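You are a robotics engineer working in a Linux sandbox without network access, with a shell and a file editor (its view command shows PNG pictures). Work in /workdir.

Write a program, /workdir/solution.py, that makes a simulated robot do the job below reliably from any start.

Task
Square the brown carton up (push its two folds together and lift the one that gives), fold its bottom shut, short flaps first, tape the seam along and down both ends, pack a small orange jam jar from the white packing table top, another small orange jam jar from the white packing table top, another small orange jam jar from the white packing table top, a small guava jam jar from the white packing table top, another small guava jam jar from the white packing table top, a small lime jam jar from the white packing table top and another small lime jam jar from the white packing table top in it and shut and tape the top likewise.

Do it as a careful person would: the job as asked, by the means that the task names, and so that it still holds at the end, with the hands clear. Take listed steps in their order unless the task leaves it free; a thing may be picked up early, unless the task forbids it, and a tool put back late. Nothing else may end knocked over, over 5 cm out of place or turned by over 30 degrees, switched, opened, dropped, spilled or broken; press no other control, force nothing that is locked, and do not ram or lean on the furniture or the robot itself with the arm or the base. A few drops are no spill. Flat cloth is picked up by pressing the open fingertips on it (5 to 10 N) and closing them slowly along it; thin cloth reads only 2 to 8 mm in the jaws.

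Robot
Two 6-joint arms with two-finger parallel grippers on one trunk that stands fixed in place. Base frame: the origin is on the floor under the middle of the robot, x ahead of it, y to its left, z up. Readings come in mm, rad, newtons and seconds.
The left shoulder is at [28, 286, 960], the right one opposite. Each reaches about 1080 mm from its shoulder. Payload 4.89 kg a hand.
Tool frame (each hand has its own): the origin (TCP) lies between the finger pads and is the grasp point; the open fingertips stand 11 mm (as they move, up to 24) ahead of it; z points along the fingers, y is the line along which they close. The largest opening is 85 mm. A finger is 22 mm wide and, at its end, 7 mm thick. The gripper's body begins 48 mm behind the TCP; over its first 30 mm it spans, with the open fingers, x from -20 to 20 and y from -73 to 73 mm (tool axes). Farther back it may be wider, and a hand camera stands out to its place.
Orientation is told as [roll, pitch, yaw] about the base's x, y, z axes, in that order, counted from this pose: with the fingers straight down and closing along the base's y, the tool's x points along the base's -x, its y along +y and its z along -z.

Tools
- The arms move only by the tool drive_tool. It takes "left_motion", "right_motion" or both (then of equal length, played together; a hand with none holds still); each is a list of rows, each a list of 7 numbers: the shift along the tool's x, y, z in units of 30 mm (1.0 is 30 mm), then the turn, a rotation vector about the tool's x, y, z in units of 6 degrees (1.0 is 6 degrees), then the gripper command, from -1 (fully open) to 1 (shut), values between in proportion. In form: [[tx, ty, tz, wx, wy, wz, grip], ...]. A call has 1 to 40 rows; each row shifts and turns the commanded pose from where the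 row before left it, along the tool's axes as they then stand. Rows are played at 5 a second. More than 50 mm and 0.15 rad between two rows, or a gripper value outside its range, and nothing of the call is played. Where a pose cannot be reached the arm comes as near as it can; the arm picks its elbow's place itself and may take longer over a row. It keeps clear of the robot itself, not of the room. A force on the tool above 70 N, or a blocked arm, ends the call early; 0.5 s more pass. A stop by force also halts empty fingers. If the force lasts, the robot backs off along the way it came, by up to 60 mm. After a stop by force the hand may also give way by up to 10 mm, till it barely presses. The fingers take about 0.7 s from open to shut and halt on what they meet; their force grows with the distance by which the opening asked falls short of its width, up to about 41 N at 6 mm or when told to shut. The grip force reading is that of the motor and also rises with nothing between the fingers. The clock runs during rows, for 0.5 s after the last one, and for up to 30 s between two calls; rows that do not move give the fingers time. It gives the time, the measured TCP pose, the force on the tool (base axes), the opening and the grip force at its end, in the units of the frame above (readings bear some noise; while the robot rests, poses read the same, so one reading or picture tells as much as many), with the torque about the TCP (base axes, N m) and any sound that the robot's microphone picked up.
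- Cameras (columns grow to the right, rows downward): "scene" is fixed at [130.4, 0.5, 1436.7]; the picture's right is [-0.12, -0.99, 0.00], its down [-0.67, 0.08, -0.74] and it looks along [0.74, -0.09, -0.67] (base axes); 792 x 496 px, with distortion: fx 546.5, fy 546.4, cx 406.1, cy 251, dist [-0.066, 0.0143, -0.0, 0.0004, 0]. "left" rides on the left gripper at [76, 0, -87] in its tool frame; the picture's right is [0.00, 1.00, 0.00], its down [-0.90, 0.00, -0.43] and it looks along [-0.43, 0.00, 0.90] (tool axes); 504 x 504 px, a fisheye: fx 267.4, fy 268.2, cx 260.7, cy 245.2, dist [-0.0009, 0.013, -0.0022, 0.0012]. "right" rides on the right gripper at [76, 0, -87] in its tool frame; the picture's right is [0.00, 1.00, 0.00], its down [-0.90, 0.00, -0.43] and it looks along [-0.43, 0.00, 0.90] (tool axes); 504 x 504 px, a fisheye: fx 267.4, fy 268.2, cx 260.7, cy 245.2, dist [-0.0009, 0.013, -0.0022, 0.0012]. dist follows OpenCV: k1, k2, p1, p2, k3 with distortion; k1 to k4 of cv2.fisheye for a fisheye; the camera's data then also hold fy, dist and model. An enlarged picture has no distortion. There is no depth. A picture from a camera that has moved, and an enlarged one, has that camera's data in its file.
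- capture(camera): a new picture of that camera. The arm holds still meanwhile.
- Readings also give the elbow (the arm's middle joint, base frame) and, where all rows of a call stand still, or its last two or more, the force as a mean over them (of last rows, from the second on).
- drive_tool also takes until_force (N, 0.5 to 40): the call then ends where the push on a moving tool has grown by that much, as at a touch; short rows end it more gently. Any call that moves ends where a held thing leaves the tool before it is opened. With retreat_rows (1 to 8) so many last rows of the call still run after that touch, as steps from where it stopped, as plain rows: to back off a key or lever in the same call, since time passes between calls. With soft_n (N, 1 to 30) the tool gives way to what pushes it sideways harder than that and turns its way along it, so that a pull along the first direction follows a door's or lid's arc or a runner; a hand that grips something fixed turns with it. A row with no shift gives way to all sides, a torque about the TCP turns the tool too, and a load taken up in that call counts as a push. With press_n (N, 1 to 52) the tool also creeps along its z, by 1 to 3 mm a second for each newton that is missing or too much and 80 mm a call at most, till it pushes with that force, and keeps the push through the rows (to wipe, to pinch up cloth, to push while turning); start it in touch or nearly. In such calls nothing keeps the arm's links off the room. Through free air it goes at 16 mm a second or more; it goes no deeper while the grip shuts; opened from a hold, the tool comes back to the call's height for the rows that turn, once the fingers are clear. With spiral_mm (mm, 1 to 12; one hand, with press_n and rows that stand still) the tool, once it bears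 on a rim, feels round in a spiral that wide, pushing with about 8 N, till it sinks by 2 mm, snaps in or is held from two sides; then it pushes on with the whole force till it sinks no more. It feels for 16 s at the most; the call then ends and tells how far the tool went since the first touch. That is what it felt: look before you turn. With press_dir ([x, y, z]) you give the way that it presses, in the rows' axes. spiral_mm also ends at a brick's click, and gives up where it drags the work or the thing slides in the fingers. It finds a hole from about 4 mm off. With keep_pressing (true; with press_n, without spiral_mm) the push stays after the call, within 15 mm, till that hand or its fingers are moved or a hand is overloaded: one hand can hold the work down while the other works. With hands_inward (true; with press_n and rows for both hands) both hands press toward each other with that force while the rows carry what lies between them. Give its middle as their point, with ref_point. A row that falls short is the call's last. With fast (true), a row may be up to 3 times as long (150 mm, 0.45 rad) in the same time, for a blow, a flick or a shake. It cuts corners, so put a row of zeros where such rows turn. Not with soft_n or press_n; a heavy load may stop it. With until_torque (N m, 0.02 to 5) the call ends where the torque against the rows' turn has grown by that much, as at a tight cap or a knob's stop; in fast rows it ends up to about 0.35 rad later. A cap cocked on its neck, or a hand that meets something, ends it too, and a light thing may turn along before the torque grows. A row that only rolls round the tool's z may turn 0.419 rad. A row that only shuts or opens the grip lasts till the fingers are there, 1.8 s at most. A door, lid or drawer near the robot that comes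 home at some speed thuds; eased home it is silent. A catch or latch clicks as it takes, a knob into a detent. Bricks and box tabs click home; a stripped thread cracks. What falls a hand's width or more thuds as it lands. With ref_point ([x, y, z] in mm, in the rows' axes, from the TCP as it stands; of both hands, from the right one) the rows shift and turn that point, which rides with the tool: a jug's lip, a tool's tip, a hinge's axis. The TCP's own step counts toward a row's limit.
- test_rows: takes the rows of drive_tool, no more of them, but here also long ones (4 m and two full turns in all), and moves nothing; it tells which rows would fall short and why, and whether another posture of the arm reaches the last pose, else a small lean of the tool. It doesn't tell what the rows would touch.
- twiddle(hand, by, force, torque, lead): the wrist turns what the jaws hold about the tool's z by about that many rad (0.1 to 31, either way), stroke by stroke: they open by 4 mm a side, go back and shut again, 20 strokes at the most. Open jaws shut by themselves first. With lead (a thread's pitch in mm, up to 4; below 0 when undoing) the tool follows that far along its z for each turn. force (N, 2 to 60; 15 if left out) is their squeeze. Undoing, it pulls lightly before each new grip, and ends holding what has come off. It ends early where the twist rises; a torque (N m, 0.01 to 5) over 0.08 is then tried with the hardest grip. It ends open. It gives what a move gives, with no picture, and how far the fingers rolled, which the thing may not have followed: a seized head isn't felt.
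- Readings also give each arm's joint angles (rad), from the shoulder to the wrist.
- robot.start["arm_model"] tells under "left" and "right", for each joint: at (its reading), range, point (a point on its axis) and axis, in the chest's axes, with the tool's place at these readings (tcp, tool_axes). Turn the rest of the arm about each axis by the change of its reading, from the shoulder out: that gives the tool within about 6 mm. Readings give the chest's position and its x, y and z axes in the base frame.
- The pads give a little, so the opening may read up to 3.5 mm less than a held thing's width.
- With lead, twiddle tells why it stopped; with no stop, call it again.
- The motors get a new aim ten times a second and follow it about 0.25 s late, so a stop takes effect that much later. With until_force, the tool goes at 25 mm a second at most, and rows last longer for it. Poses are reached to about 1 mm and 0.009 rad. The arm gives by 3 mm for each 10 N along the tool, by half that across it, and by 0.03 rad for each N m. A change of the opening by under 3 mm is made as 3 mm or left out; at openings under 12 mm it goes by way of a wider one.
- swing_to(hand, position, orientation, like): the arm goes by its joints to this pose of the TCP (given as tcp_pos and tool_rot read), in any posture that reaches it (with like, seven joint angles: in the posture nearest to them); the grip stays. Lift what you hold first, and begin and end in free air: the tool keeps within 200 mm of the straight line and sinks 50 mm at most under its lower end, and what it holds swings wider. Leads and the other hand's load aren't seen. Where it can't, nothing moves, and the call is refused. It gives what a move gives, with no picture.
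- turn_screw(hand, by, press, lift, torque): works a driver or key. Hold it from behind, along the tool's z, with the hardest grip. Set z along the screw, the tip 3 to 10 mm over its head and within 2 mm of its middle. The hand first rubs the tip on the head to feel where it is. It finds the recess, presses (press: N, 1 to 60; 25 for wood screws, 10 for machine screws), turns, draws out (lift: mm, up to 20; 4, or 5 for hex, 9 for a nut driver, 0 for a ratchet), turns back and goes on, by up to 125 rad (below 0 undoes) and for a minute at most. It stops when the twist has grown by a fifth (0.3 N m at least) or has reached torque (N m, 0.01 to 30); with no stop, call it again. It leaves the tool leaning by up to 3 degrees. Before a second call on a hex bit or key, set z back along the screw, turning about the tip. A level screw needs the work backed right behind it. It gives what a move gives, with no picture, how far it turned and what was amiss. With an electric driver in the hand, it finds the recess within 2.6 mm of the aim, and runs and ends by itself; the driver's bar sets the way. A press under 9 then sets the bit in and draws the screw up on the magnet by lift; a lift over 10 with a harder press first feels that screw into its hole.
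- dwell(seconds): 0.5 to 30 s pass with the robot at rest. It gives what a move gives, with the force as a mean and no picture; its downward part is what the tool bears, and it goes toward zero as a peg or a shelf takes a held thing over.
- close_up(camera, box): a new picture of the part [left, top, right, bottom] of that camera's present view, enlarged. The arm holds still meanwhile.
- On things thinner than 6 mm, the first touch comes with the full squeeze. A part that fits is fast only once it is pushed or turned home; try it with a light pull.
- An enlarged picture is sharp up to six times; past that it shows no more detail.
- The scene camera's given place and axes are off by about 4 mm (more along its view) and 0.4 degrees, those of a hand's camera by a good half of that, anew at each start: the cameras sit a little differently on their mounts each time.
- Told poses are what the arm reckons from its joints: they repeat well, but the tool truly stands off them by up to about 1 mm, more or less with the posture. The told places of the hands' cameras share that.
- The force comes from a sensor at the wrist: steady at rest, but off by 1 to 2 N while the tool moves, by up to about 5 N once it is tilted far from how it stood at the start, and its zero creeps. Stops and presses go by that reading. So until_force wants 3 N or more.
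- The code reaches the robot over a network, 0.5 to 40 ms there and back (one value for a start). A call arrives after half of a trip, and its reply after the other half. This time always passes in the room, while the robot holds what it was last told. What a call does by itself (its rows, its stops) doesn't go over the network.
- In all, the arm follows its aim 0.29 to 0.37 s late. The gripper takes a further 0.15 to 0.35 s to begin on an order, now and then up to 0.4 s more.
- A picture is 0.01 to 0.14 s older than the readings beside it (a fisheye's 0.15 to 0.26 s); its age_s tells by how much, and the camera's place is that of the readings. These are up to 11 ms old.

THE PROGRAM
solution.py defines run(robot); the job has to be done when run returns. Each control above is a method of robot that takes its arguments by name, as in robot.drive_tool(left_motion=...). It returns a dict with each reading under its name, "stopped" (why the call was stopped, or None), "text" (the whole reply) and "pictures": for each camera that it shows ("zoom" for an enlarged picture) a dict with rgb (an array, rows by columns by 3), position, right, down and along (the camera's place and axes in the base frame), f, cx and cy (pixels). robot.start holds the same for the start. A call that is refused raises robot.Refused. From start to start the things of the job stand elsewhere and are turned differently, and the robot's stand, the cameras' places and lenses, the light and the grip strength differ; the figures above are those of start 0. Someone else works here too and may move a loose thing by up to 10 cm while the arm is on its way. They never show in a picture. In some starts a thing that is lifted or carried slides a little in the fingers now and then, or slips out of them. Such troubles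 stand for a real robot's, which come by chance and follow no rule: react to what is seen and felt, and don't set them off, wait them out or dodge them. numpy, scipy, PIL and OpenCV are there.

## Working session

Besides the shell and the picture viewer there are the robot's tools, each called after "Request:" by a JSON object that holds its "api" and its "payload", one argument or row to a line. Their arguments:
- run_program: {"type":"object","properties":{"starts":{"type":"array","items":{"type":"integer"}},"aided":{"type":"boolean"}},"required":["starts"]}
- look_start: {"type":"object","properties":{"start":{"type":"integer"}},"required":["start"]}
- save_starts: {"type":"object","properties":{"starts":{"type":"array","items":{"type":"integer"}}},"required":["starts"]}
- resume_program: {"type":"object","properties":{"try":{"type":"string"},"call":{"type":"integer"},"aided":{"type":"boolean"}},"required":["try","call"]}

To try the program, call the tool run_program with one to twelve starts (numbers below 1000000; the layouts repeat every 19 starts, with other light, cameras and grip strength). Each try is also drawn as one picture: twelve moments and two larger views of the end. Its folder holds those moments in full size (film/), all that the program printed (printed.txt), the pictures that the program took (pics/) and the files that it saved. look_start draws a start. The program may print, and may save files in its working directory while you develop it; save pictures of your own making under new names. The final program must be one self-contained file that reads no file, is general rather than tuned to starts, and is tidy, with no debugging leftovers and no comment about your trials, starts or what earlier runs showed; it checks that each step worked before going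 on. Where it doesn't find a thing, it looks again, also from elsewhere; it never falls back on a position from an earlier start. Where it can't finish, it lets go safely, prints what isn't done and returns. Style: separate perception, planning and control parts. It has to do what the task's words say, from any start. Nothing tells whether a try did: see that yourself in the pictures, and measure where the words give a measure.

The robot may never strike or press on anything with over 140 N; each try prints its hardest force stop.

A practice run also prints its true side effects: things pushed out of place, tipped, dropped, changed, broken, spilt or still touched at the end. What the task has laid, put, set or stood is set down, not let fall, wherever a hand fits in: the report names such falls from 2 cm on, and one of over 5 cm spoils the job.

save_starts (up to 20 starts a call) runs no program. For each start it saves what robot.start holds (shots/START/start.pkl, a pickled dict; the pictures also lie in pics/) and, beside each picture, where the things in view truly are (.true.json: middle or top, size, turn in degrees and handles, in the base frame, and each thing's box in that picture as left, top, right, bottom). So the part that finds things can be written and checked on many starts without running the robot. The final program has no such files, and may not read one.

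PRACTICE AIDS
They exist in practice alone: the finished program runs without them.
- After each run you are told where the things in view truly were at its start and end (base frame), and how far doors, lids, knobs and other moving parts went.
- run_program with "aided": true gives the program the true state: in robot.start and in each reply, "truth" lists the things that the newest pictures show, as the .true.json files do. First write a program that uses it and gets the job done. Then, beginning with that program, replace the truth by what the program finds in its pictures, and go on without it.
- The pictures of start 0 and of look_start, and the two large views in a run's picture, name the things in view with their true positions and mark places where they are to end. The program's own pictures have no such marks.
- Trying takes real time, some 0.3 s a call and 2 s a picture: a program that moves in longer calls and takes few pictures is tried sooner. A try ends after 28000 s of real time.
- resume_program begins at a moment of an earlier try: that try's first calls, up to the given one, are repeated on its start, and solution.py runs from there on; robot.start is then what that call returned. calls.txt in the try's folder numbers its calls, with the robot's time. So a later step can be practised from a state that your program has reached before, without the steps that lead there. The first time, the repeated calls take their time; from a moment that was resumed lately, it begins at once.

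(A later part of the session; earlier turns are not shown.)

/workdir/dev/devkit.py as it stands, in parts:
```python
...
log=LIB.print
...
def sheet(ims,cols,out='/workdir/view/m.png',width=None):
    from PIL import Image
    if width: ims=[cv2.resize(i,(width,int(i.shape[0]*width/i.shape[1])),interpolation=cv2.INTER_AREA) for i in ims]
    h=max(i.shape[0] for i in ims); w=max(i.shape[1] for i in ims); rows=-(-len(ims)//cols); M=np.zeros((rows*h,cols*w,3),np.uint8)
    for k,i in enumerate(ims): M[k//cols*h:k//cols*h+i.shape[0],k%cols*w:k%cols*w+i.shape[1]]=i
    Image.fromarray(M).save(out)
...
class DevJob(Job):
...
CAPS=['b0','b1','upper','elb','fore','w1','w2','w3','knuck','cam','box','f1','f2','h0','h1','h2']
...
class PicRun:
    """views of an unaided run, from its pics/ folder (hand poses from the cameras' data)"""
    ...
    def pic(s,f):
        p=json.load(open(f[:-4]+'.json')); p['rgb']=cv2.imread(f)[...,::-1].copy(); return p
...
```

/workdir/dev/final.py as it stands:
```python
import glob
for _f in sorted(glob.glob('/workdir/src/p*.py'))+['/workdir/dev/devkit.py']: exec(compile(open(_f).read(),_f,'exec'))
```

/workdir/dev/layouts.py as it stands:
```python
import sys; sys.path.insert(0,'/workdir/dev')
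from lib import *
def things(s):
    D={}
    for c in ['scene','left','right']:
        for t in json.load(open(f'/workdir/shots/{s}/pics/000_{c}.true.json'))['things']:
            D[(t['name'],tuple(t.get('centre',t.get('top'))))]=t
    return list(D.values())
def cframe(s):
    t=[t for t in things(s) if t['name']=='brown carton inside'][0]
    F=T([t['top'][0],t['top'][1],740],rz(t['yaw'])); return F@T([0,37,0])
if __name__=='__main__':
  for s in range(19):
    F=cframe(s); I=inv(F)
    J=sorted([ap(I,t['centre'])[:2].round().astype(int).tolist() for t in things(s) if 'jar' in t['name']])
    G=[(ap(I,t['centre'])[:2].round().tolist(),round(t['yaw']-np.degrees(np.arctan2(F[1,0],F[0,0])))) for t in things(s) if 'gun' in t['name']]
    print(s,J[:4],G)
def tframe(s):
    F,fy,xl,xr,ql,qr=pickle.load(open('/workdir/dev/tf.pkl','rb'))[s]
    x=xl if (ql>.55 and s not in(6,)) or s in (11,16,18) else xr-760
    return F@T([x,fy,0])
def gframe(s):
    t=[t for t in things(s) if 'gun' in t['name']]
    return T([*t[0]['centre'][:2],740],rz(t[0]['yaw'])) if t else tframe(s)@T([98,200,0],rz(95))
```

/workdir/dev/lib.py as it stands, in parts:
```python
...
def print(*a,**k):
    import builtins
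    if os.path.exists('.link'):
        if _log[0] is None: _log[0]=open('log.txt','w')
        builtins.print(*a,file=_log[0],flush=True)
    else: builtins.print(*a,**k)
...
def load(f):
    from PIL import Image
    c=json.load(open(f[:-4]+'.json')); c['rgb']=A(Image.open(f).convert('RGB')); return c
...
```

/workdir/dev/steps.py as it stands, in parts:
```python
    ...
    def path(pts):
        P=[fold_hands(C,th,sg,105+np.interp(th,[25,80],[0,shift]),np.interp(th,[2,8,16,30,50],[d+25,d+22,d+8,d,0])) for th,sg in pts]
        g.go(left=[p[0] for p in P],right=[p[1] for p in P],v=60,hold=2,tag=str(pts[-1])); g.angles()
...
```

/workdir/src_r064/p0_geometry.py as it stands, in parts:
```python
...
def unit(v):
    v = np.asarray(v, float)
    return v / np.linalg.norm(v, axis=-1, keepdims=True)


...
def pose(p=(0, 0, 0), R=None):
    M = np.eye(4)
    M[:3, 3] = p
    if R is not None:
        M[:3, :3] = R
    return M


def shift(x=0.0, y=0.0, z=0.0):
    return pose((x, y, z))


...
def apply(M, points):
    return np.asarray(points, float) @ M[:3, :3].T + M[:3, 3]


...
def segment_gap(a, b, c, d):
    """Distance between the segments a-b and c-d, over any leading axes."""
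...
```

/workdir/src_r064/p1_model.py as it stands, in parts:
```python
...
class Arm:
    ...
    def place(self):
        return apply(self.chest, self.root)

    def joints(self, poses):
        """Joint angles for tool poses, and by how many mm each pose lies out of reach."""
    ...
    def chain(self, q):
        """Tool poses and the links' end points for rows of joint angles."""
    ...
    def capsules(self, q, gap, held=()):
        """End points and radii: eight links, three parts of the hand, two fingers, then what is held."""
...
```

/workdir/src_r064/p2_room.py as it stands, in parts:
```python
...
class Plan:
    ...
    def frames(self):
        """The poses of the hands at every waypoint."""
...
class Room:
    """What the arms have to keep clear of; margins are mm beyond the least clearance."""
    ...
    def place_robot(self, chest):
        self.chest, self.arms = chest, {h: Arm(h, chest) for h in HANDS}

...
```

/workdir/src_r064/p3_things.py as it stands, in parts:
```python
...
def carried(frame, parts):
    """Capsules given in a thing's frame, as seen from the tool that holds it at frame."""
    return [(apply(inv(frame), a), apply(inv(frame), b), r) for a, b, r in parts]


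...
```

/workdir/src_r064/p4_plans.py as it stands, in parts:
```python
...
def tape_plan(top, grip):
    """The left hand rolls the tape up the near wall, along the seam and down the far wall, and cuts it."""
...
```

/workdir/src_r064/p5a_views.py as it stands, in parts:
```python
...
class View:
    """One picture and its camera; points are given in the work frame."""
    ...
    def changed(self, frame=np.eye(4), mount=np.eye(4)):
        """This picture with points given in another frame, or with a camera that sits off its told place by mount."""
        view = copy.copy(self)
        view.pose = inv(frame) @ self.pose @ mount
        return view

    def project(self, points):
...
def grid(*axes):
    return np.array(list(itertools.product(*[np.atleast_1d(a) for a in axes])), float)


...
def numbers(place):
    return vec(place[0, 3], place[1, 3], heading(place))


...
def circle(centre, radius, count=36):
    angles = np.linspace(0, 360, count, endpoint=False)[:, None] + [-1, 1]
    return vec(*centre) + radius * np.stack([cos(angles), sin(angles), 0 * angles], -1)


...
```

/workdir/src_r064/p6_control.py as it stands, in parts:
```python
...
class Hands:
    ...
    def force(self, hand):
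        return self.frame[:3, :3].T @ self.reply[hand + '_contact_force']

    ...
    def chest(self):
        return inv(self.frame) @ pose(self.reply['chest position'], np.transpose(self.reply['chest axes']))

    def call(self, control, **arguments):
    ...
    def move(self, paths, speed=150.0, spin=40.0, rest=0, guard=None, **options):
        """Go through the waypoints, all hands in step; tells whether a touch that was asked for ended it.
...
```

View /workdir/runs/065_start88/pics/525_scene.png

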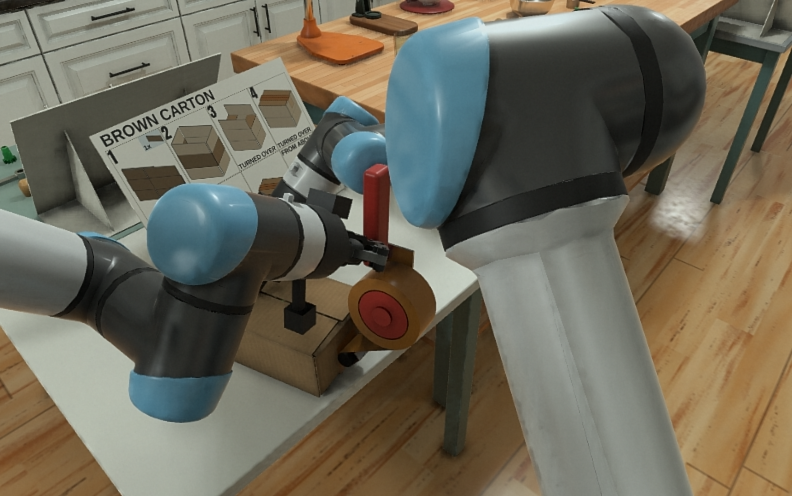

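```bash
cd /workdir && export OMP_NUM_THREADS=1 OPENBLAS_NUM_THREADS=1; python - <<'E'
import sys; sys.path.insert(0,'dev')
from final import *
frame,mounts,grip,whites=pickle.load(open('/tmp/s88.pkl','rb'))
room=Room(inv(frame)@shift(0,0,960))
top=pose((306.1,138,84.1),rz(105.6))
near=[p['left'] for n,p,_ in tape_plan(np.eye(4),grip).strokes if n=='near'][0][0]
ql=vec(0.726,0.428,1.998,3.332,1.74,0.136); qr=vec(0.325,0.819,1.307,1.897,0.808,-1.892)
M=room.arms['left'].chain(ql[None])[0][0]; top=M@inv(near); print(numbers(top))
for G,name in ((grip,'measured'),(GUN_GRIP,'nominal')):
  plan=tape_plan(top,G); names=[plan.strokes[0][0]]+[n for n,p,_ in plan.strokes[1:] for _ in range(max(map(len,p.values())))]
  A=room.arms; a,ra=A['left'].capsules(A['left'].joints(plan.frames['left'])[0],22,plan.held['left']); b,rb=A['right'].capsules(qr[None],50)
  d=segment_gap(a[:,:,None,0],a[:,:,None,1],b[:,None,:,0],b[:,None,:,1])-ra[:,None]-rb
  for i in range(26):
    dd=d[i][:,:7]; k=np.unravel_index(dd.argmin(),dd.shape); print(name,names[i],f'{dd.min():.0f}',CAPS[k[0]],CAPS[k[1]],end=' | ')
  print()
print(b[0,4],apply(frame,b[0,4]))
print(a[2,13])
E
cat src/p4b_layout.py
```

```text
[306.5 138.3 106.5]
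measured start 67 h1 w2 | measured back 39 f1 w2 | measured near 37 h0 w2 | measured on 27 h0 w2 | measured up 27 h0 w2 | measured up 22 h0 w2 | measured up 20 h0 w2 | measured up 21 h0 w2 | measured up 23 h0 w2 | measured up 25 h0 w2 | measured up 28 h0 w2 | measured up 31 f2 w2 | measured up 32 f2 w2 | measured up 31 h1 w2 | measured up 29 h1 w2 | measured up 27 h1 w2 | measured up 26 h1 w2 | measured up 24 h1 w2 | measured up 23 h1 w2 | measured up 23 h1 w2 | measured up 22 h1 w2 | measured up 22 h1 w2 | measured top 24 h1 w2 | measured join 29 h1 w2 | measured along 33 h1 w2 | measured along 43 h1 w2 | 
nominal start 67 h1 w2 | nominal back 40 f1 w2 | nominal near 37 h0 w2 | nominal on 27 h0 w2 | nominal up 27 h0 w2 | nominal up 22 h0 w2 | nominal up 20 h0 w2 | nominal up 21 h0 w2 | nominal up 23 h0 w2 | nominal up 25 h0 w2 | nominal up 28 h0 w2 | nominal up 31 h0 w2 | nominal up 34 f2 w2 | nominal up 31 h1 w2 | nominal up 29 h1 w2 | nominal up 27 h1 w2 | nominal up 26 h1 w2 | nominal up 24 h1 w2 | nominal up 23 h1 w2 | nominal up 23 h1 w2 | nominal up 22 h1 w2 | nominal up 22 h1 w2 | nominal top 24 h1 w2 | nominal join 29 h1 w2 | nominal along 33 h1 w2 | nominal along 43 h1 w2 | 
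[[ 387.8 -281.8  510.3]
 [ 534.9   17.1  303.6]] [[ 352.  -314.2 1250.3]
 [ 667.6 -207.9 1043.6]]
[[352.8 -20.1 328.6]
 [353.  -19.6 218.6]]


# ----------------------------------------------------------------------------
# Planning: where on the table each stage takes place
# ----------------------------------------------------------------------------

def roomiest(choices, stages, enough=12.0):
    """The first choice that leaves every stage enough margin, else about the one whose tightest stage has the most.

    The stages that have ruled out most choices for their time are tried first."""
    choice, most = None, -30.0
    spent, ruled = np.arange(len(stages)) * 1e-6, np.ones(len(stages))
    for candidate in choices:
        least = np.inf
        for i in np.argsort(spent / ruled):
            spent[i] -= time.process_time()
            least = min(least, stages[i](candidate))
            spent[i] += time.process_time()
            if least < min(most + 1.5, enough):
                ruled[i] += 1
                break
        else:
            choice, most = candidate, least
            if most >= enough:
                break
    return choice, most


def apart(a, b):
    """How unlike two places on the table are, in mm; a degree counts as two."""
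    return np.linalg.norm(a[:2, 3] - b[:2, 3]) + 2 * abs(wrap(heading(a) - heading(b)))


class Layout:
    """Places are frames on the table under the carton's middle, with x along the seam and away from the robot."""

    def __init__(self, room):
        self.room = room

    def places(self, angle, jars=()):
        """Places along the table's front: first those before the robot, off these jars, with the seam at this angle to its gaze."""
        found = []
        for turned, u, back in itertools.product(range(-50, 31, 10), range(220, 521, 30), (0, 20, 45, 70, 95, 120)):
            direction = heading(self.room.chest) + angle + turned
            v = np.abs(rz(direction)[1, :2]) @ OUTSIDE - 6 + back
            aside = apply(inv(self.room.chest), (u, v, 0))[1]
            crowding = max([270 - np.linalg.norm(jar - (u, v, 0)) for jar in jars] + [0])
            found.append((abs(turned) * 3 + abs(aside) / 2 + abs(back - 20) + 2 * crowding, pose((u, v, 0), rz(direction))))
        return [place for _, place in sorted(found, key=lambda f: f[0])]

    def place_for(self, stages, enough, jars=()):
        """The first place that leaves these stages enough margin, else the best one, made better in small steps."""
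        def borne(place):
            return apply(place, BOX_OUTLINE)[:, 1].min() + 20

        stages = [borne, *stages]
        place, margin = roomiest(self.places(60, jars), stages, enough)
        for size in (12, 8, 5):
            if place is not None and margin < enough:
                steps = sorted(itertools.product((0, -size, size), repeat=3), key=np.linalg.norm)
                place, margin = roomiest([shift(u, v) @ place @ turn(rz(a / 3)) for u, v, a in steps], stages, enough)
        return place, margin

    def stage(self, plans, *gone):
        plans, room = list(plans), self.room.without('carton', *gone)
        return lambda place: room.best(plans, place)[1]

    def closing(self, carton, opened, gun, *gone):
        """The stages of folding and taping the upper end of this carton, which stands at the origin."""
        room = self.room.without('carton', *gone)
        short, left, right = (list(plans(carton.top, opened)) for plans in (short_flap_plans, left_flap_plans, right_flap_plans))
        pick, tape = gun_plan(gun), tape_plan(carton.top, GUN_GRIP)
        bare, hold, join = room.without(*room.solids), right[0].until('hold'), tape.until('join')

        def past_holder(place):
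            return bare.margin(join, place, room.resting(hold, place))

        def in_turns(place):
            press, first = room.best(left, place, room.resting(room.best(short, place)[0].until('bridge'), place))
            holder, second = room.best(right, place, room.resting(press.until('press'), place))
            on, aside = (room.resting(holder.until(name), place) for name in ('hold', 'aside'))
            beside = room.including(carton=carton.but(place=place, upper=SHUT).solids())
            return min(first, second, beside.margin(pick, others=on) + 3, bare.margin(join, place, on), bare.margin(tape, place, aside))

        return [lambda place: self.room.clearance(apply(place, BOX_OUTLINE + (0, 0, FLAP_END))) - 5,
                self.stage([tape], 'gun', *gone), past_holder, *[self.stage(plans, *gone) for plans in (right, left, short)], in_turns]

    def holding(self, pitch):
        return [self.stage(Carry(np.eye(4), np.eye(4), (pitch, pitch)).plans(h)) for h in HANDS]

    def picking(self, carton, jar):
        """The stage of taking the jar at this place while the open carton stands near."""
        room = self.room.without('carton', 'jars')
        plans = [plan for plan in pick_plans(jar, JAR_LEANS) if room.margin(plan) > 7]
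        bare = room.without(*room.solids)
        return lambda place: bare.including(carton=carton.but(place=place).solids()).best(plans)[1] if plans else Room.AMPLE

    def bottom_place(self, lying, corner, gun):
        """Where to fold and tape the bottom of the squared carton; the right hand reaches even if it stands askew."""
        carton = Carton(np.eye(4))
        right = self.stage(right_flap_plans(carton.top, 0))
        stages = [*self.closing(carton, 0, gun), lambda place: right(place @ turn(rz(8))) + 8, *self.holding(0),
                  lambda place: self.standing(lying, place, corner)[1]]
        return self.place_for(stages, 10.0)

    def top_place(self, gun, jars):
        """Where to pack the carton and to fold and tape its top."""
        carton = Carton(np.eye(4), upper=(-SPREAD_REST,) * 4, lower=SHUT)
        spreads = [self.stage(spread_plans(carton.top, pair)) for pair in SPREAD_PAIRS]
        packs = [self.stage(pack_plans(carton.top, slot), 'jars') for slot in JAR_SLOTS]
        picks = [self.picking(carton, jar) for jar in jars]
        stages = [*self.closing(carton, SPREAD_REST, gun, 'jars'), *spreads, *self.holding(180), *packs, *picks]
        return self.place_for(stages, 7.0, jars)

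    def standing(self, lying, place, corner):
        """The best way to stand the carton at place, either way round, and its margin."""
        choices = [(plan, goal) for goal in (place, place @ turn(rz(180))) for plan in stand_plans(lying, goal, corner)]

        @functools.cache
        def swept(i):
            return self.room.clearance(np.vstack([apply(M, TUBE_OUTLINE) for M in stand_way(lying, choices[i][1])[1:]]))

        half = len(choices) // 2
        best, margin = roomiest(range(len(choices)), [lambda i: swept(i // half * half), lambda i: self.room.margin(choices[i][0]),
                                                      lambda i: self.room.parking(choices[i][0])[1]], Room.AMPLE)
        return choices[best or 0][0], margin

    def squaring_place(self, flat):
        """Where to square the flat carton; it stays if there is room."""
        def borne(goal):
            return apply(goal, [(-LONG / 2, -50, 0), (LONG / 2 + WIDE, -50, 0)])[:, 1].min() + 10

        def free(goal):
            return min((self.room.clearance(apply(blend(flat, goal, s), FLAT_OUTLINE)) + 8) / s - 8 for s in (0.2, 0.4, 0.7, 1))

        def slid(goal):
            return Room.AMPLE if goal is flat else self.room.best(slide_plans(flat, goal))[1]

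        def pinched(goal):
            return max(min(self.room.parking(plan, goal)[1], self.room.without('carton').margin(plan, goal)) for plan in pinches)

        def midway(v, angle):
            row = grid(range(250, 411, 4), v, 0)
            fingers, edges = (self.room.clearance(row[:, None] + part @ rz(angle).T) for part in (FOLD_FINGERS, FLAT_OUTLINE))
            room = np.minimum(fingers, edges + 5).clip(max=18) - np.abs(row[:, 0] - flat[0, 3]) / 200
            return pose(row[room.argmax()], rz(angle))

        squared = Carton(shift(square_shift(90)), None, 85)
        pinches = [plan.until('reach') for plan in stand_plans(squared.lying, np.eye(4))]
        goals = sorted((midway(v, a) for v in range(70, 251, 10) for a in range(-48, 31, 6)), key=lambda goal: apart(flat, goal))
        return roomiest([flat, *goals], [borne, free, self.stage(square_plans(np.eye(4))), slid, pinched], 4.0)

    def carrying(self, carry):
        """The plan of both hands for one lift, and its margin."""
        plan = Plan.beside(*[self.room.best(carry.plans(h))[0] for h in HANDS])
        return plan, min(self.room.clearance(carry.swept()), self.room.margin(plan))

    def turning(self, start, pitch, goal):
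        """The next lift on the way from start, at this pitch, to upright at goal; it passes a place with room to tip."""
        def lifts(between, way):
            stops = [(start, 0), (between, 0), (between, way), (between, 2 * way), (goal, 2 * way)]
            return [Carry(a, b, (p, q)) for (a, p), (b, q) in zip(stops, stops[1:])]

        def margin(carry):
            swept = self.room.clearance(carry.swept())
            return swept if swept < -20 else self.carrying(carry)[1]

        if abs(pitch) == 180:
            return Carry(start, goal, (pitch, pitch))
        if pitch:
            near = [start] + sorted(self.places(25), key=lambda place: apart(start, place))[:40]
            choices = [Carry(start, place, (pitch, 2 * pitch)) for place in [goal] + near]
            return roomiest(choices, [margin], min(2.0, margin(Carry(goal, goal, (180, 180))) - 3))[0]
        choices = (lifts(*c) for c in itertools.product([start] + self.places(25), (-90, 90)))
        enough = min(5.0, margin(Carry(start, start, (0, 0))), margin(Carry(goal, goal, (180, 180)))) - 2
        steps, least = roomiest(choices, [lambda steps, i=i: margin(steps[i]) for i in (2, 1, 0, 3)], enough)
        if steps is None:
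            return None
        direct = Carry(start, steps[1].goal, steps[1].pitches)
        return direct if margin(direct) > min(least, enough) - 1 or steps[0].goal is start else steps[0]

    def gun_spot(self, gun):
        """The nearest place to which the gun can be dragged so that the hand has room at its handle."""
        def free(goal):
            return self.room.clearance(np.vstack([apply(blend(gun, goal, s), GUN_OUTLINE) for s in (0.15, 0.3, 0.5, 0.75, 1)]), 'gun') + 17

        hub = apply(gun, GUN_HUB)
        goals = [pose(hub + (u, v, 0), rz(a)) @ shift(*-hub) @ gun for u, v, a in grid(*[range(-120, 121, 30)] * 2, range(-90, 91, 15))]
        goal, _ = roomiest(sorted(goals, key=lambda goal: apart(gun, goal)),
                           [lambda goal: apply(goal, GUN_HUB)[:2].min() - 50, free, lambda goal: self.room.margin(gun_plan(goal)),
                            lambda goal: self.room.best(drag_plans(gun, goal))[1]], 4.0)
        if goal is None:
            raise Trouble('there is no room to drag the gun')
        return goal

    def jar_spot(self, grip, near):
        """Plans to put the held jar on a free spot: standing if the grip allows it, else lying with its lid to the hand.

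        It can be taken from straight above there, or so that it can be stood up."""
        stands = grip[2, 2] < -0.5

        def feet(spot):
            return [pose(spot, rz(angle)) @ (np.eye(4) if stands else JAR_LYING) for angle in range(0, 360, 30)]

        def putting(spot):
            chosen = [foot for foot in feet(spot) if stands or self.room.best(lying_pick_plans(foot, RIGHTING))[1] > 3]
            return put_plans(chosen, grip, 75, ('table',))

        solids = list(itertools.chain(*self.room.without('table').solids.values()))
        spots = sorted(grid(range(420, 721, 30), range(50, 291, 30), 0), key=lambda p: np.linalg.norm(p - near))
        spot, _ = roomiest(spots, [lambda p: min(solid.distance(p + 26 * UP) for solid in solids) - 55,
                                   lambda p: self.room.best(pick_plans(p, (0,)))[1], lambda p: self.room.best(putting(p))[1]], 7.0)
        if spot is None:
            raise Trouble('there is no free spot for a jar')
        return putting(spot)

    def easiest_pick(self, places, others, first):
        """Of the jars at these places, the one that the hand takes with the least lean, and its plan."""
        best = None, None, -np.inf
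        ways = [(lean, False) for lean in JAR_LEANS] + [(lean, True) for lean in (30, -30, 45, -45, 60, -60)]
        for (lean, backward), place in itertools.product(ways, places):
            room = self.room.including(jars=jar_solids([other for other in others if other is not place]))
            plan, margin = room.best(pick_plans(place, [lean], first, backward))
            if margin > best[2] + 1:
                best = place, plan, margin
            if best[2] > 3:
                break
        return best
```

```bash
cd /workdir && export OMP_NUM_THREADS=1 OPENBLAS_NUM_THREADS=1; python - <<'E'
import sys; sys.path.insert(0,'dev')
from final import *
frame,mounts,grip,whites=pickle.load(open('/tmp/s88.pkl','rb'))
room=Room(inv(frame)@shift(0,0,960))
R=PicRun('065_start88'); R.whites=whites
qr=vec(0.325,0.819,1.307,1.897,0.808,-1.892)
b,rb=room.arms['right'].capsules(qr[None],50)
for n,e in zip(CAPS,b[0]): print(n,e.ravel())
tool=inv(frame)@R.tool(R.d+'/pics/524_left.png'); print(tool)
A=room.arms['left']; a,ra=A.capsules(A.joints([tool])[0],22,carried(grip,GUN_PARTS))
ims=[]
for f,cam in (('525_scene','scene'),('524_left','left')):
    v=View(cam,R.pic(R.d+f'/pics/{f}.png'),frame,whites[cam]).changed(mount=mounts[cam]); k=3 if cam=='scene' else 1.6
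    im=cv2.resize(v.rgb,None,fx=k,fy=k,interpolation=cv2.INTER_CUBIC)
    for E,Rr,idx in ((b[0],rb,(4,5,6,7)),(a[0],ra,(13,))):
      for i in idx:
        for p in E[i]:
            d=unit(p-v.place[:3,3] if v.place.ndim==2 else p-v.place); u=unit(np.cross(d,UP)); w=np.cross(d,u)
            P=v.project(np.array([p+Rr[i]*(cos(t)*u+sin(t)*w) for t in range(0,360,12)]))*k
            for q in P: cv2.circle(im,tuple(np.rint(q).astype(int).tolist()),1,[(0,255,0),(255,255,0),(255,0,255),(0,255,255)][i%4],-1)
    ims.append(im[150:950,750:1450] if cam=='scene' else im)
sheet(ims,2)
E
```

```text
b0 [ 257.  -563.4   90.   257.  -563.4  220. ]
b1 [ 257.  -563.4  220.   122.4 -497.2  220. ]
upper [ 133.2 -502.5  220.   270.3 -224.   510.3]
elb [ 259.5 -218.7  510.3  394.1 -284.9  510.3]
fore [ 387.8 -281.8  510.3  534.9   17.1  303.6]
w1 [550.1   9.6 303.6 420.9  73.2 303.6]
w2 [412.3  55.7 308.2 463.9 160.5 280.9]
w3 [477.8 157.4 295.  379.5 179.8 195. ]
knuck [350.1 235.7 154.1 328.5 142.2 154.3]
cam [400.  175.  159.6 419.8 170.3 119.2]
box [331.3 191.  199.5 343.  188.3 211.5]
f1 [281.4 172.4 102.  315.4 154.9 138.8]
f2 [294.5 228.9 101.9 332.7 229.9 138.6]
[[ -0.6  -0.3   0.8 343.3]
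 [ -0.2   1.    0.2  -7.1]
 [ -0.8  -0.   -0.6 244.7]
 [  0.    0.    0.    1. ]]
```

View /workdir/view/m.png

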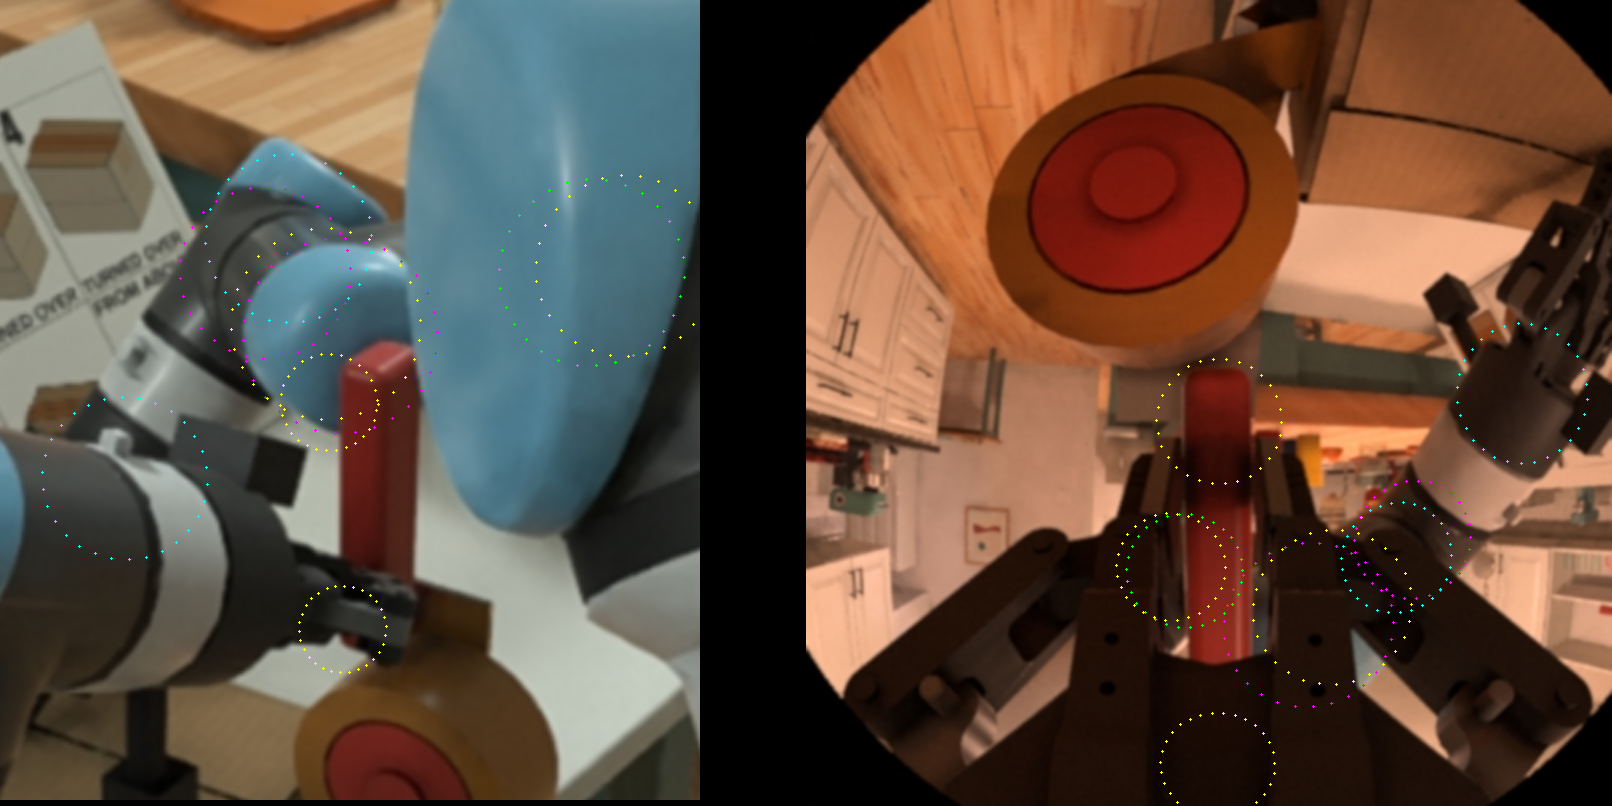

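```bash
cd /workdir && grep -H "leant" runs/0[4-6]*/log.txt | grep -v 065_ | cut -c1-200 | head -30; grep -c leant runs/0[4-6]*/log.txt | grep -v ':0'
cat > solution.py <<'E'
import sys; sys.path.insert(0,'/workdir/dev')
from final import *
def run(robot):
    frame,mounts,grip,whites=pickle.load(open('/tmp/s88.pkl','rb'))
    job=DevJob(robot); g=job.hands; g.frame=frame; job.scene.mounts=mounts; job.scene.whites=whites; job.room.place_robot(g.chest())
    g.opening={'left':0,'right':50}; g.held={'left':()}; job.grip=grip
    g.say=lambda:None
    home=g.aim('left'); d=vec(cos(106.5),sin(106.5),0); R=frame[:3,:3].T
    for dz,du in ((0,0),(25,0),(50,0),(75,0),(100,0),(130,0),(75,-15),(75,15)):
        base=pose(dz*UP+du*vec(d[1],-d[0],0)-10*d)@home
        g.move({'left':[pose(-10*d)@g.aim('left'),base]},speed=60,rest=3); f0,t0=g.force('left'),vec(*g.reply['left_ft_torque'])
        hit=g.move({'left':pose(60*d)@base},speed=10,until_force=3); txt=g.reply['text']
        g.call('dwell',seconds=.6)
        log(dz,du,hit,'went',(g.pose('left')[:3,3]-home[:3,3])@d,g.pose('left')[:3,3],'dF',g.force('left')-f0,'dT*100',100*R@(vec(*g.reply['left_ft_torque'])-t0),[l for l in (txt+'\n'+g.reply['text']).split('\n') if 'lean' in l])
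        if dz in (0,75) and not du: g.call('close_up',camera='scene',box=[260,100,480,380])
        g.move({'left':base},speed=60)
E
```

```text
runs/055_start51/log.txt:[308] up L 378,260,345 f0,-1,-3 g22 the right forearm leant on something, up to 5 N
runs/055_start51/log.txt:1
runs/065_start88/log.txt:5
```

Request:
{"api": "resume_program", "payload": {
  "try": "064_start88",
  "call": 467
}}

```text
start 88: the program ran to its end; ended at 940 s after 34 calls; force stops 0; side effects: parcel back top is still touched; parcel front top is still touched; parcel gun is still touched; picture: runs/066_start88/film.png
truly, at the start (base frame, mm): brown carton middle [582.0, 14.0, 742.0], turned -35.0 degrees; small orange jam jar middle [832.0, -280.0, 766.0], turned -36.0 degrees; brown carton inside top [560.0, -16.0, 813.0], turned -35.0 degrees; small orange jam jar middle [811.0, -145.0, 766.0], turned -53.0 degrees; small orange jam jar middle [767.0, -218.0, 766.0], turned -56.0 degrees; small guava jam jar middle [903.0, -209.0, 766.0], turned -46.0 degrees; small guava jam jar middle [848.0, -90.0, 766.0], turned -47.0 degrees; small lime jam jar middle [899.0, -42.0, 766.0], turned -34.0 degrees; small lime jam jar middle [975.0, -122.0, 766.0], turned -31.0 degrees; brown carton left top flap middle [596.0, 96.0, 748.0], turned to 0.0 degrees (shut 90.0, open 0.0); brown carton front top flap middle [627.0, 78.0, 742.0], turned to 0.0 degrees (shut 90.0, open 0.0); red tape gun middle [492.0, 234.0, 769.0], turned 50.0 degrees; brown carton left wall middle [553.0, 34.0, 748.0], turned to 2.0 degrees (shut 90.0, open 0.0); brown carton back top flap middle [741.0, -2.0, 751.0], turned to 0.0 degrees (shut 90.0, open 0.0); brown carton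 left bottom flap middle [510.0, -27.0, 748.0], turned to 0.0 degrees (shut 90.0, open 0.0); carton leaflet middle [927.0, 168.0, 873.0], turned -39.0 degrees
truly, at the end (base frame, mm): brown carton middle [655.0, 1.0, 785.0], turned -119.0 degrees; brown carton inside top [592.0, 36.0, 748.0], turned -119.0 degrees; small lime jam jar middle [650.0, 59.0, 773.0], turned 41.0 degrees; brown carton left top flap middle [626.0, 102.0, 825.0], turned to 89.3 degrees (shut 90.0, open 0.0); brown carton front top flap middle [624.0, 18.0, 836.0], turned to 77.7 degrees (shut 90.0, open 0.0); brown carton back top flap middle [562.0, 59.0, 836.0], turned to 77.7 degrees (shut 90.0, open 0.0); red tape gun middle [531.0, -148.0, 988.0], turned 157.0 degrees; brown carton back wall middle [532.0, 76.0, 785.0], turned to 87.5 degrees (shut 90.0, open 0.0); brown carton right top flap middle [560.0, -25.0, 825.0], turned to 89.3 degrees (shut 90.0, open 0.0); brown carton back bottom flap middle [563.0, 59.0, 742.0], turned to 90.0 degrees (shut 90.0, open 0.0); brown carton right wall middle [542.0, -55.0, 785.0], turned to 92.5 degrees (shut 90.0, open 0.0); carton leaflet middle [927.0, 168.0, 873.0], turned -39.0 degrees
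truly, parts that move: brown carton left top flap turns from 90 (shut) to 0 (open) degrees: 0 at the start, 0 to 90 on the way, 89.3 at the end; brown carton front top flap turns from 90 (shut) to 0 (open) degrees: 0 at the start, 0 to 88.3 on the way, 77.7 at the end; brown carton left wall turns from 90 (shut) to 0 (open) degrees: 2 at the start, 2 to 2 on the way, 2 at the end; brown carton back top flap turns from 90 (shut) to 0 (open) degrees: 0 at the start, 0 to 90.3 on the way, 77.7 at the end; brown carton left bottom flap turns from 90 (shut) to 0 (open) degrees: 0 at the start, 0 to 0 on the way, 0 at the end; brown carton back wall turns from 90 (shut) to 0 (open) degrees: 87.5 at the start, 87.5 to 87.5 on the way, 87.5 at the end; brown carton right top flap turns from 90 (shut) to 0 (open) degrees: 90 at the start, 89.3 to 90 on the way, 89.3 at the end; brown carton right wall turns from 90 (shut) to 0 (open) degrees: 92.5 at the start, 92.5 to 92.5 on the way, 92.5 at the end
```

```bash
cd /workdir; cat runs/066_start88/log.txt | cut -c1-260; ls runs/066_start88/pics | grep zoom.png
```

```text
0 0 True went 14.094139966687358 [344.7  -8.5 242.1] dF [-1.3 -1.5  0.1] dT*100 [  1.5 -25.5  -7. ] ['the right forearm leant on something, up to 5 N']
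25 0 True went 15.779020055276126 [345.   -6.7 266.7] dF [ 0.9 -2.9 -0.7] dT*100 [-25.4 -11.4   9. ] ['the right forearm leant on something, up to 4 N']
50 0 True went 17.566659296459964 [344.4  -5.  292. ] dF [ 1.1 -1.6  0.4] dT*100 [-48.1  -7.2  -8. ] ['the right forearm leant on something, up to 5 N']
75 0 True went 21.310620700883078 [344.1  -1.2 317.1] dF [-0.9 -2.5  1.8] dT*100 [ 2.1 -0.7 -5. ] []
100 0 True went 7.598922432623892 [347.5 -14.4 341.1] dF [-2.  -1.7  1.3] dT*100 [-4.2 -4.3 -7. ] ['the right forearm leant on something, up to 4 N']
130 0 True went 7.423454696978516 [347.7 -14.6 371.3] dF [-1.9 -2.8  2.3] dT*100 [-10.7  19.1   0. ] ['the right forearm leant on something, up to 6 N', 'the right forearm leant on something, up to 4 N']
75 -15 True went 23.153500634003237 [329.8  -3.5 315.9] dF [-0.1 -3.   1. ] dT*100 [-48.1   8.3   2. ] []
75 15 True went 4.631983160174102 [363.2 -12.9 316.2] dF [-0.6 -1.5  1.2] dT*100 [1.4 8.5 0. ] ['the right forearm leant on something, up to 5 N']
519_zoom.png
532_zoom.png
```

```bash
cd /workdir && export OMP_NUM_THREADS=1 OPENBLAS_NUM_THREADS=1; sed -n 1,60p src/p3_things.py; python - <<'E'
import sys; sys.path.insert(0,'dev')
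from final import *
frame,mounts,grip,whites=pickle.load(open('/tmp/s88.pkl','rb'))
room=Room(inv(frame)@shift(0,0,960))
qr=vec(0.325,0.819,1.307,1.897,0.808,-1.892); ql=vec(0.726,0.428,1.998,3.332,1.74,0.136)
b,rb=room.arms['right'].capsules(qr[None],50); M0=room.arms['left'].chain(ql[None])[0][0]
W=b[0,6,1]; e=unit(W-b[0,6,0]); W2=W-100*e
P=[(344.7,-8.5,242.1),(345,-6.7,266.7),(344.4,-5,292),(344.1,-1.2,317.1),(347.5,-14.4,341.1),(347.7,-14.6,371.3),(363.2,-12.9,316.2),(343.5,-7,245)]
handle=grid(range(-153,-21,4),(-28.8,-17.8,-6.8),(14,29,44)); roll=np.array([(36+52*cos(t),11+52*sin(t),z) for t in range(0,360,5) for z in (4,15,29,54)])
for L in (20,35,45,50,55,60):
  out=[]
  for p in P:
    G=pose(p,M0[:3,:3])@inv(grip); r=[]
    for S in (handle,roll):
        X=apply(G,S)-W2; t=np.clip(X@e,-L,100); r.append(np.linalg.norm(X-t[:,None]*e,axis=1).min()-41)
    out.append(f'{r[0]:.0f}/{r[1]:.0f}')
  print(L,*out)
E
```

```text
# ----------------------------------------------------------------------------
# The shapes of the things
# ----------------------------------------------------------------------------

LONG, WIDE, CARD = 210.0, 140.0, 3.5
FLAP_END = 114.0                      # from the middle of the walls to the edge of a straight flap
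HINGE = 39.0                          # from the middle of the walls to a short flap's hinge
LID = HINGE + 5.75                    # from the middle of the walls to the outside of the shut long flaps
FLAPS = {'near': (0, 106.75, 0, 72.0), 'far': (180, 106.75, 0, 72.0),       # heading, distance, height, length
         'right': (90, 71.75, 4, 71.0), 'left': (-90, 71.75, 4, 71.0)}
JAR_RADIUS, JAR_HEIGHT = 21.5, 52.0
JAR_LYING = pose((-JAR_HEIGHT / 2, 0, JAR_RADIUS), ry(90))
JAR_ORDER = ['orange'] * 3 + ['guava'] * 2 + ['lime'] * 2
JAR_SLOTS = [(76, 0, 90), (-76, 0, 90), (44, 40, 0), (-44, 40, 0), (0, 0, 0),     # x, y, the jaws' closing line
             (44, -40, 0), (-44, -40, 0)]
TABLE_SIZE, TABLE_BOARD = (760.0, 600.0), 22.0
LEAFLET_SLOPE = unit((0, 136, 264))

GUN_GRIP = pose((-45, -17.8, 33), ry(-35) @ DOWN @ rz(180))       # aslant, so that more of the pads lies on the handle
GUN_ROLLER, ROLLER_RADIUS = vec(141.5, -50.4, 29), 12.0
GUN_HUB = vec(36.3, 9.4, 50.7)        # the middle of the roll's face
GUN_PARTS = [((-140, -18, 29), (-30, -18, 29), 18), ((36, 11, 29), (36, 11, 29), 55), ((90, -30, 29), (135, -45, 29), 26)]


def hinge(top, flap):
    """A flap's hinge frame (x inward, z up); top lies between the upper short hinges, x along the seam."""
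    angle, distance, height, _ = FLAPS[flap]
    return top @ pose((0, 0, height), rz(angle)) @ shift(-distance)


def outline(low, high):
    """Points along the twelve edges of a box."""
    grid = np.array(list(itertools.product(*[np.linspace(a, b, int((b - a) / 22) + 2) for a, b in zip(low, high)])))
    return grid[(np.isclose(grid, low) | np.isclose(grid, high)).sum(1) >= 2]


OUTSIDE = vec(LONG / 2 + CARD, WIDE / 2 + CARD)
FLAT_OUTLINE = outline((-LONG / 2, -FLAP_END, 0), (LONG / 2 + WIDE, FLAP_END, 12))
TUBE_OUTLINE = outline((-OUTSIDE[0] - 6, -FLAP_END, -OUTSIDE[1]), (OUTSIDE[0] + 6, FLAP_END, OUTSIDE[1]))
BOX_OUTLINE = outline((*-OUTSIDE, -FLAP_END), (*OUTSIDE, LID))
GUN_OUTLINE = np.vstack([[GUN_HUB + 52 * rz(angle)[0] for angle in range(0, 360, 20)],
                         outline((-152, -28, 14), (-30, -8, 44)), outline((95, -62, 5), (153, -25, 52))])


def unknown_solids():
    """All that may stand on or beside a table, before anything has been found."""
    return [Solid(np.eye(4), (200, -2000, -700), (2000, 2000, 275))]


def table_solids():
    return [Solid(np.eye(4), (-20, -10, -80), (TABLE_SIZE[0] + 20, TABLE_SIZE[1], 0))]


def surroundings():
    """Space past the table's back and its far corner, where furniture may stand."""
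    return [Solid(np.eye(4), (TABLE_SIZE[0] + 15, 110, -700), (2000, 2000, 170)),
            Solid(np.eye(4), (TABLE_SIZE[0] + 55, 150, -700), (2000, 2000, 255)),
            Solid(np.eye(4), (-1000, TABLE_SIZE[1] - 20, -700), (2000, 2000, 275))]
20 30/89 28/69 28/49 25/31 32/27 39/19 21/31 30/87
35 16/85 15/63 14/42 13/22 18/16 25/6 6/23 17/82
45 8/82 7/60 6/38 5/17 9/8 16/-2 -3/18 8/80
50 4/82 3/58 2/36 1/14 4/5 12/-6 -8/16 4/79
55 0/81 -1/57 -1/34 -2/12 0/1 8/-10 -13/14 0/78
60 -4/80 -5/56 -5/33 -5/10 -4/-2 4/-14 -17/12 -3/77
```

```bash
cd /workdir; grep -n "\[8, 11, 12\]\|FIRST_\|ends\[" src/*.py dev/devkit.py dev/dry.py | cut -c1-190; cat dev/t_tol.py; cat dev/dry.py | head -90
```

```text
src/p1_model.py:41:    FIRST_MOVING = 4
src/p1_model.py:111:        body = segment_gap(ends[:, a, 0], ends[:, a, 1], ends[:, b, 0], ends[:, b, 1]) - radii[a] - radii[b]
src/p1_model.py:112:        beam = self.beam.distance(ends[:, 5:]).min(-1) - radii[5:]
src/p1_model.py:113:        mast = self.mast.distance(ends[:, 2:]).min(-1) - radii[2:]
src/p2_room.py:49:    FIRST_HAND, FIRST_FINGER = 7, 11
src/p2_room.py:68:            points = ends[:, :, :1] + self.ALONG * (ends[:, :, 1:] - ends[:, :, :1])
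src/p2_room.py:70:                last = None if name not in touch else self.FIRST_FINGER if name == 'table' else self.FIRST_HAND
src/p2_room.py:71:                parts = slice(Arm.FIRST_MOVING, last)
src/p2_room.py:79:        return np.where(np.arange(len(radii)) < self.FIRST_HAND, self.LINK_PAD, self.HAND_PAD)
src/p2_room.py:90:            hands = 6 * (gaps[:, self.FIRST_HAND:, self.FIRST_HAND:] + 2 * self.HAND_PAD)
src/p2_room.py:92:            gaps[:, self.FIRST_HAND:, self.FIRST_HAND:] = hands
src/p2_room.py:177:        state = self.ends[0] + shares * (self.ends[1] - self.ends[0])
src/p2_room.py:187:            target = self.sample(chance.uniform(30, min(60 + 6 * trial, 320)), chance) if trial else self.ends[1]
src/p2_room.py:195:                return np.vstack([self.line(a, b)[:-1] for a, b in zip(knots, knots[1:])] + [self.ends[1:]])
src/p5a_views.py:187:    middle, along = ends.mean(1), unit(ends[:, 1] - ends[:, 0] + 1e-9)
src/p5c_scene.py:33:            parts = [8, 11, 12] if h == camera else slice(None)
src/p5c_scene.py:34:            view = view.without(zip(ends[0, parts], radii[parts] + (4 if h == camera else 8)))
dev/devkit.py:253:            v=v.without(zip(ends[0,parts],radii[parts]+(4 if h==cam else 8)))
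import sys,time; sys.path.insert(0,'/workdir/dev')
from final import *
for s in map(int,sys.argv[1:]):
    t=time.process_time()
    F,room,gun,flat,jars=truth_room(s); L=Layout(room); goal,_=L.squaring_place(flat); lying=Carton(goal@shift(115),None,85).lying
    place,m=L.bottom_place(lying,85,gun); t=time.process_time()-t; S=L.closing(Carton(np.eye(4)),0,gun); N=['clear','alone','past','right','left','short','turns']
    def at(p):
        v=[st(p) for st in S]; k=int(np.argmin(v)); return f'{v[k]:.0f}{N[k][0] if v[k]<0 else ""}'
    builtins.print(s,numbers(place).round(0),f'{m:.0f} {t:.0f}s','| y6,0,-6,-12',*[at(place@shift(0,y)) for y in (6,0,-6,-12)],'| askew y13,0,-13,-24',*[at(place@pose((0,y,0),rz(8))) for y in (13,0,-13,-24)],'| -3deg',at(place@pose((0,-12,0),rz(-3))),flush=True)
"""kinematic dry run of the job with perfect perception: dry.py [-v] [-nSEED] starts.."""
import sys,time,traceback; sys.path.insert(0,'/workdir/dev')
import final
from final import *
P=builtins.print
FIND=Route.find
class FakeRobot:
    class Refused(Exception): pass
    def __init__(s,start): s.start=pickle.load(open(f'/workdir/shots/{start}/start.pkl','rb'))
class DryHands(Hands):
    def __init__(s,robot):
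        s.command=None; Hands.__init__(s,robot); s.gaps=dict.fromkeys(HANDS,85.0); s.t=0; s.worst={}; s.label=''; s.width={'left':4,'right':40}
    def measured(s,h): return s.command[h] if s.command else Hands.measured(s,h)
    def gap(s,h): return s.width[h] if h in s.held else s.opening[h]
    def force(s,h): return np.zeros(3)
    def grip(s,gaps,rows=1): s.opening.update(gaps); s.t+=1.5
    def take(s,h,widths,parts=()): s.opening[h]=0; s.width[h]=np.mean(widths); s.held[h]=parts; s.t+=1.5; return True
    def reaches(s,plan): return True
    def drive(s,poses,**o):
        R=s.room; J={h:R.arms[h].joints(np.array(p))[0] for h,p in poses.items()}
        others={h:(R.arms[h].joints([s.aim(h)])[0][0],s.gap(h)) for h in HANDS}
        m=R.without(*R.solids).margins(J,{h:s.gap(h) for h in HANDS},s.held,('hand',),others).min()
        s.worst[s.label]=min(m,s.worst.get(s.label,99))
        for h,p in poses.items(): s.command[h]=s.frame@p[-1]
        s.t+=len(p)/5+.6; s.heard+=' rip rip snap'
        return False
    def play(s,plan,*names):
        Hands.play(s,plan,*names); return 'touch' in names
class DryScene(Scene):
    def view(s,*a): return None
    def see_carton(s,views,guesses,loose,least):
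        g=guesses[0]
        if s.noise is not None and apart(g.place,s.last)>1: g=g.but(place=g.place@pose((*s.noise.normal(size=2)*2.5,0),rz(s.noise.normal()*1.2)))
        s.last=g.place; s.update(carton=g); return True
    def carton_stayed(s,v): return True
    def see_gun(s,v,guess,*a): s.update(gun=guess); return True
    def see_jars(s,v): return list(s.jars)
class DryJob(Job):
    def __init__(s,start,seed=None,verbose=False):
        Job.__init__(s,DryHands(FakeRobot(start))); s.scene.__class__=DryScene; s.number=start; s.hands.room=s.room; s.verbose=verbose; s.tight=[]
        s.scene.noise=None if seed is None else np.random.default_rng(seed+start); s.scene.last=np.eye(4); s.retries=[]
        choose=s.mover.choose
        def logged(plans,what,*a,**k):
            p=choose(plans,what,*a,**k); s.hands.label=what; m=s.room.margin(p,others=s.mover.others()); w=why(s.room,p)
            if float(w.split()[-1])>m+1.5: (h,)=p.gaps; w='other '+pair_why(s.room,p,s.mover.joints(OTHER[h]))
            if verbose: P('   ',what,f'{m:.0f}',w,flush=True)
            if m<3: s.tight.append(f'{what}: {m:.0f} {w}')
            return p
        s.mover.choose=logged
        find=FIND
        def routed(R,seed=0):
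            t=time.process_time(); r=find(R,seed); t=time.process_time()-t
            if verbose and (r is None or t>1 or R.at_ends.min()<-25): P('      route',r is not None and len(r),f'{t:.1f}s ends',R.at_ends,[a.sign for a in R.arms],*R.ends.reshape(-1,6),flush=True)
            return r
        Route.find=routed
    def survey(s):
        F,room,gun,flat,jars=truth_room(s.number); s.scene.reframe(F); c=[t for t in LY.things(s.number) if t['name']=='carton leaflet']; c=apply(inv(F),c[0]['centre']) if c else vec(430,450,0)
        s.hands.move({h: shift(z=max(350 - s.hands.aim(h)[2, 3], 0)) @ s.hands.aim(h) for h in HANDS})
        s.scene.update(leaflet=room.leaflet,gun=gun,carton=Carton(flat,None,2),jars=jars)
        for left, right, roll in (((260, 180), (620, 190), 120), ((150, 200), (500, 200), -240)): s.mover.look({'left': vec(*left, 0), 'right': vec(*right, 30)}, roll)
        s.hands.play(s.mover.begin([p for h in HANDS for p in feel_plans(h,grid((50,120,200,280),range(60,701,40),0)[:,[1,0,2]])], 'feel the table'))
    def report(s,e): s.retries.append(str(e)); P('RETRY',e,[f'{f.name}:{f.lineno}' for f in traceback.extract_tb(e.__traceback__)[1:] if 'src' in f.filename]); raise e
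    def press_roller(s,top,stroke,free): s.hands.play(tape_plan(top,s.grip),stroke); return np.eye(4)
    def look(s,targets,**how):
        v=Job.look(s,targets,**how)
        if 'sources' in how: s.ends=getattr(s,'ends',[])+[round(float(unit(apply(s.hands.aim(h),CAMERA_AT)-t)@unit((how['sources'][h]-t)*(1,1,0))),2) for h,t in targets.items()]
        return v
    def measure_gun(s): return True
    def feel_flap(s,*a): pass
    def measure_jar(s): pass
final.shows_tape=final.shows_jar=lambda *a:True
def d(M): return f'({M[0,3]:.0f},{M[1,3]:.0f},{heading(M):.0f})'
def dry(start,seed=None,verbose=False,until=99):
    J=DryJob(start,seed,verbose); o=f'{start}:'; t=time.process_time(); slow=[]
    try:
        for i,(name,step) in enumerate(J.steps()[:until]):
            if verbose: P('==',i,name)
            t1=time.process_time(); J.persist(step)
            if time.process_time()-t1>12: slow.append(f'{i}:{time.process_time()-t1:.0f}s')
            if i in (2,4): o+=' '+d(J.scene.carton.place)
        o+=' DONE'
    except Trouble as e: o+=f' FAIL step {i} {e}'
    P(o,f'robot {J.hands.t:.0f}s cpu {time.process_time()-t:.0f}s',*slow,'ends',getattr(J,'ends',None),'| retries',sorted(set(J.retries)),'| tight',sorted(set(J.tight)),'| moves',{k:round(v) for k,v in J.hands.worst.items() if v<-3},flush=True)
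    return J
if __name__=='__main__':
    A=sys.argv[1:]; opt=lambda k,d=None:([int(a[2:]) for a in A if a[:2]==k] or [d])[0]
    for s in [int(a) for a in A if a[0]!='-']: dry(s,opt('-n'),'-v' in A,opt('-u',99))
```

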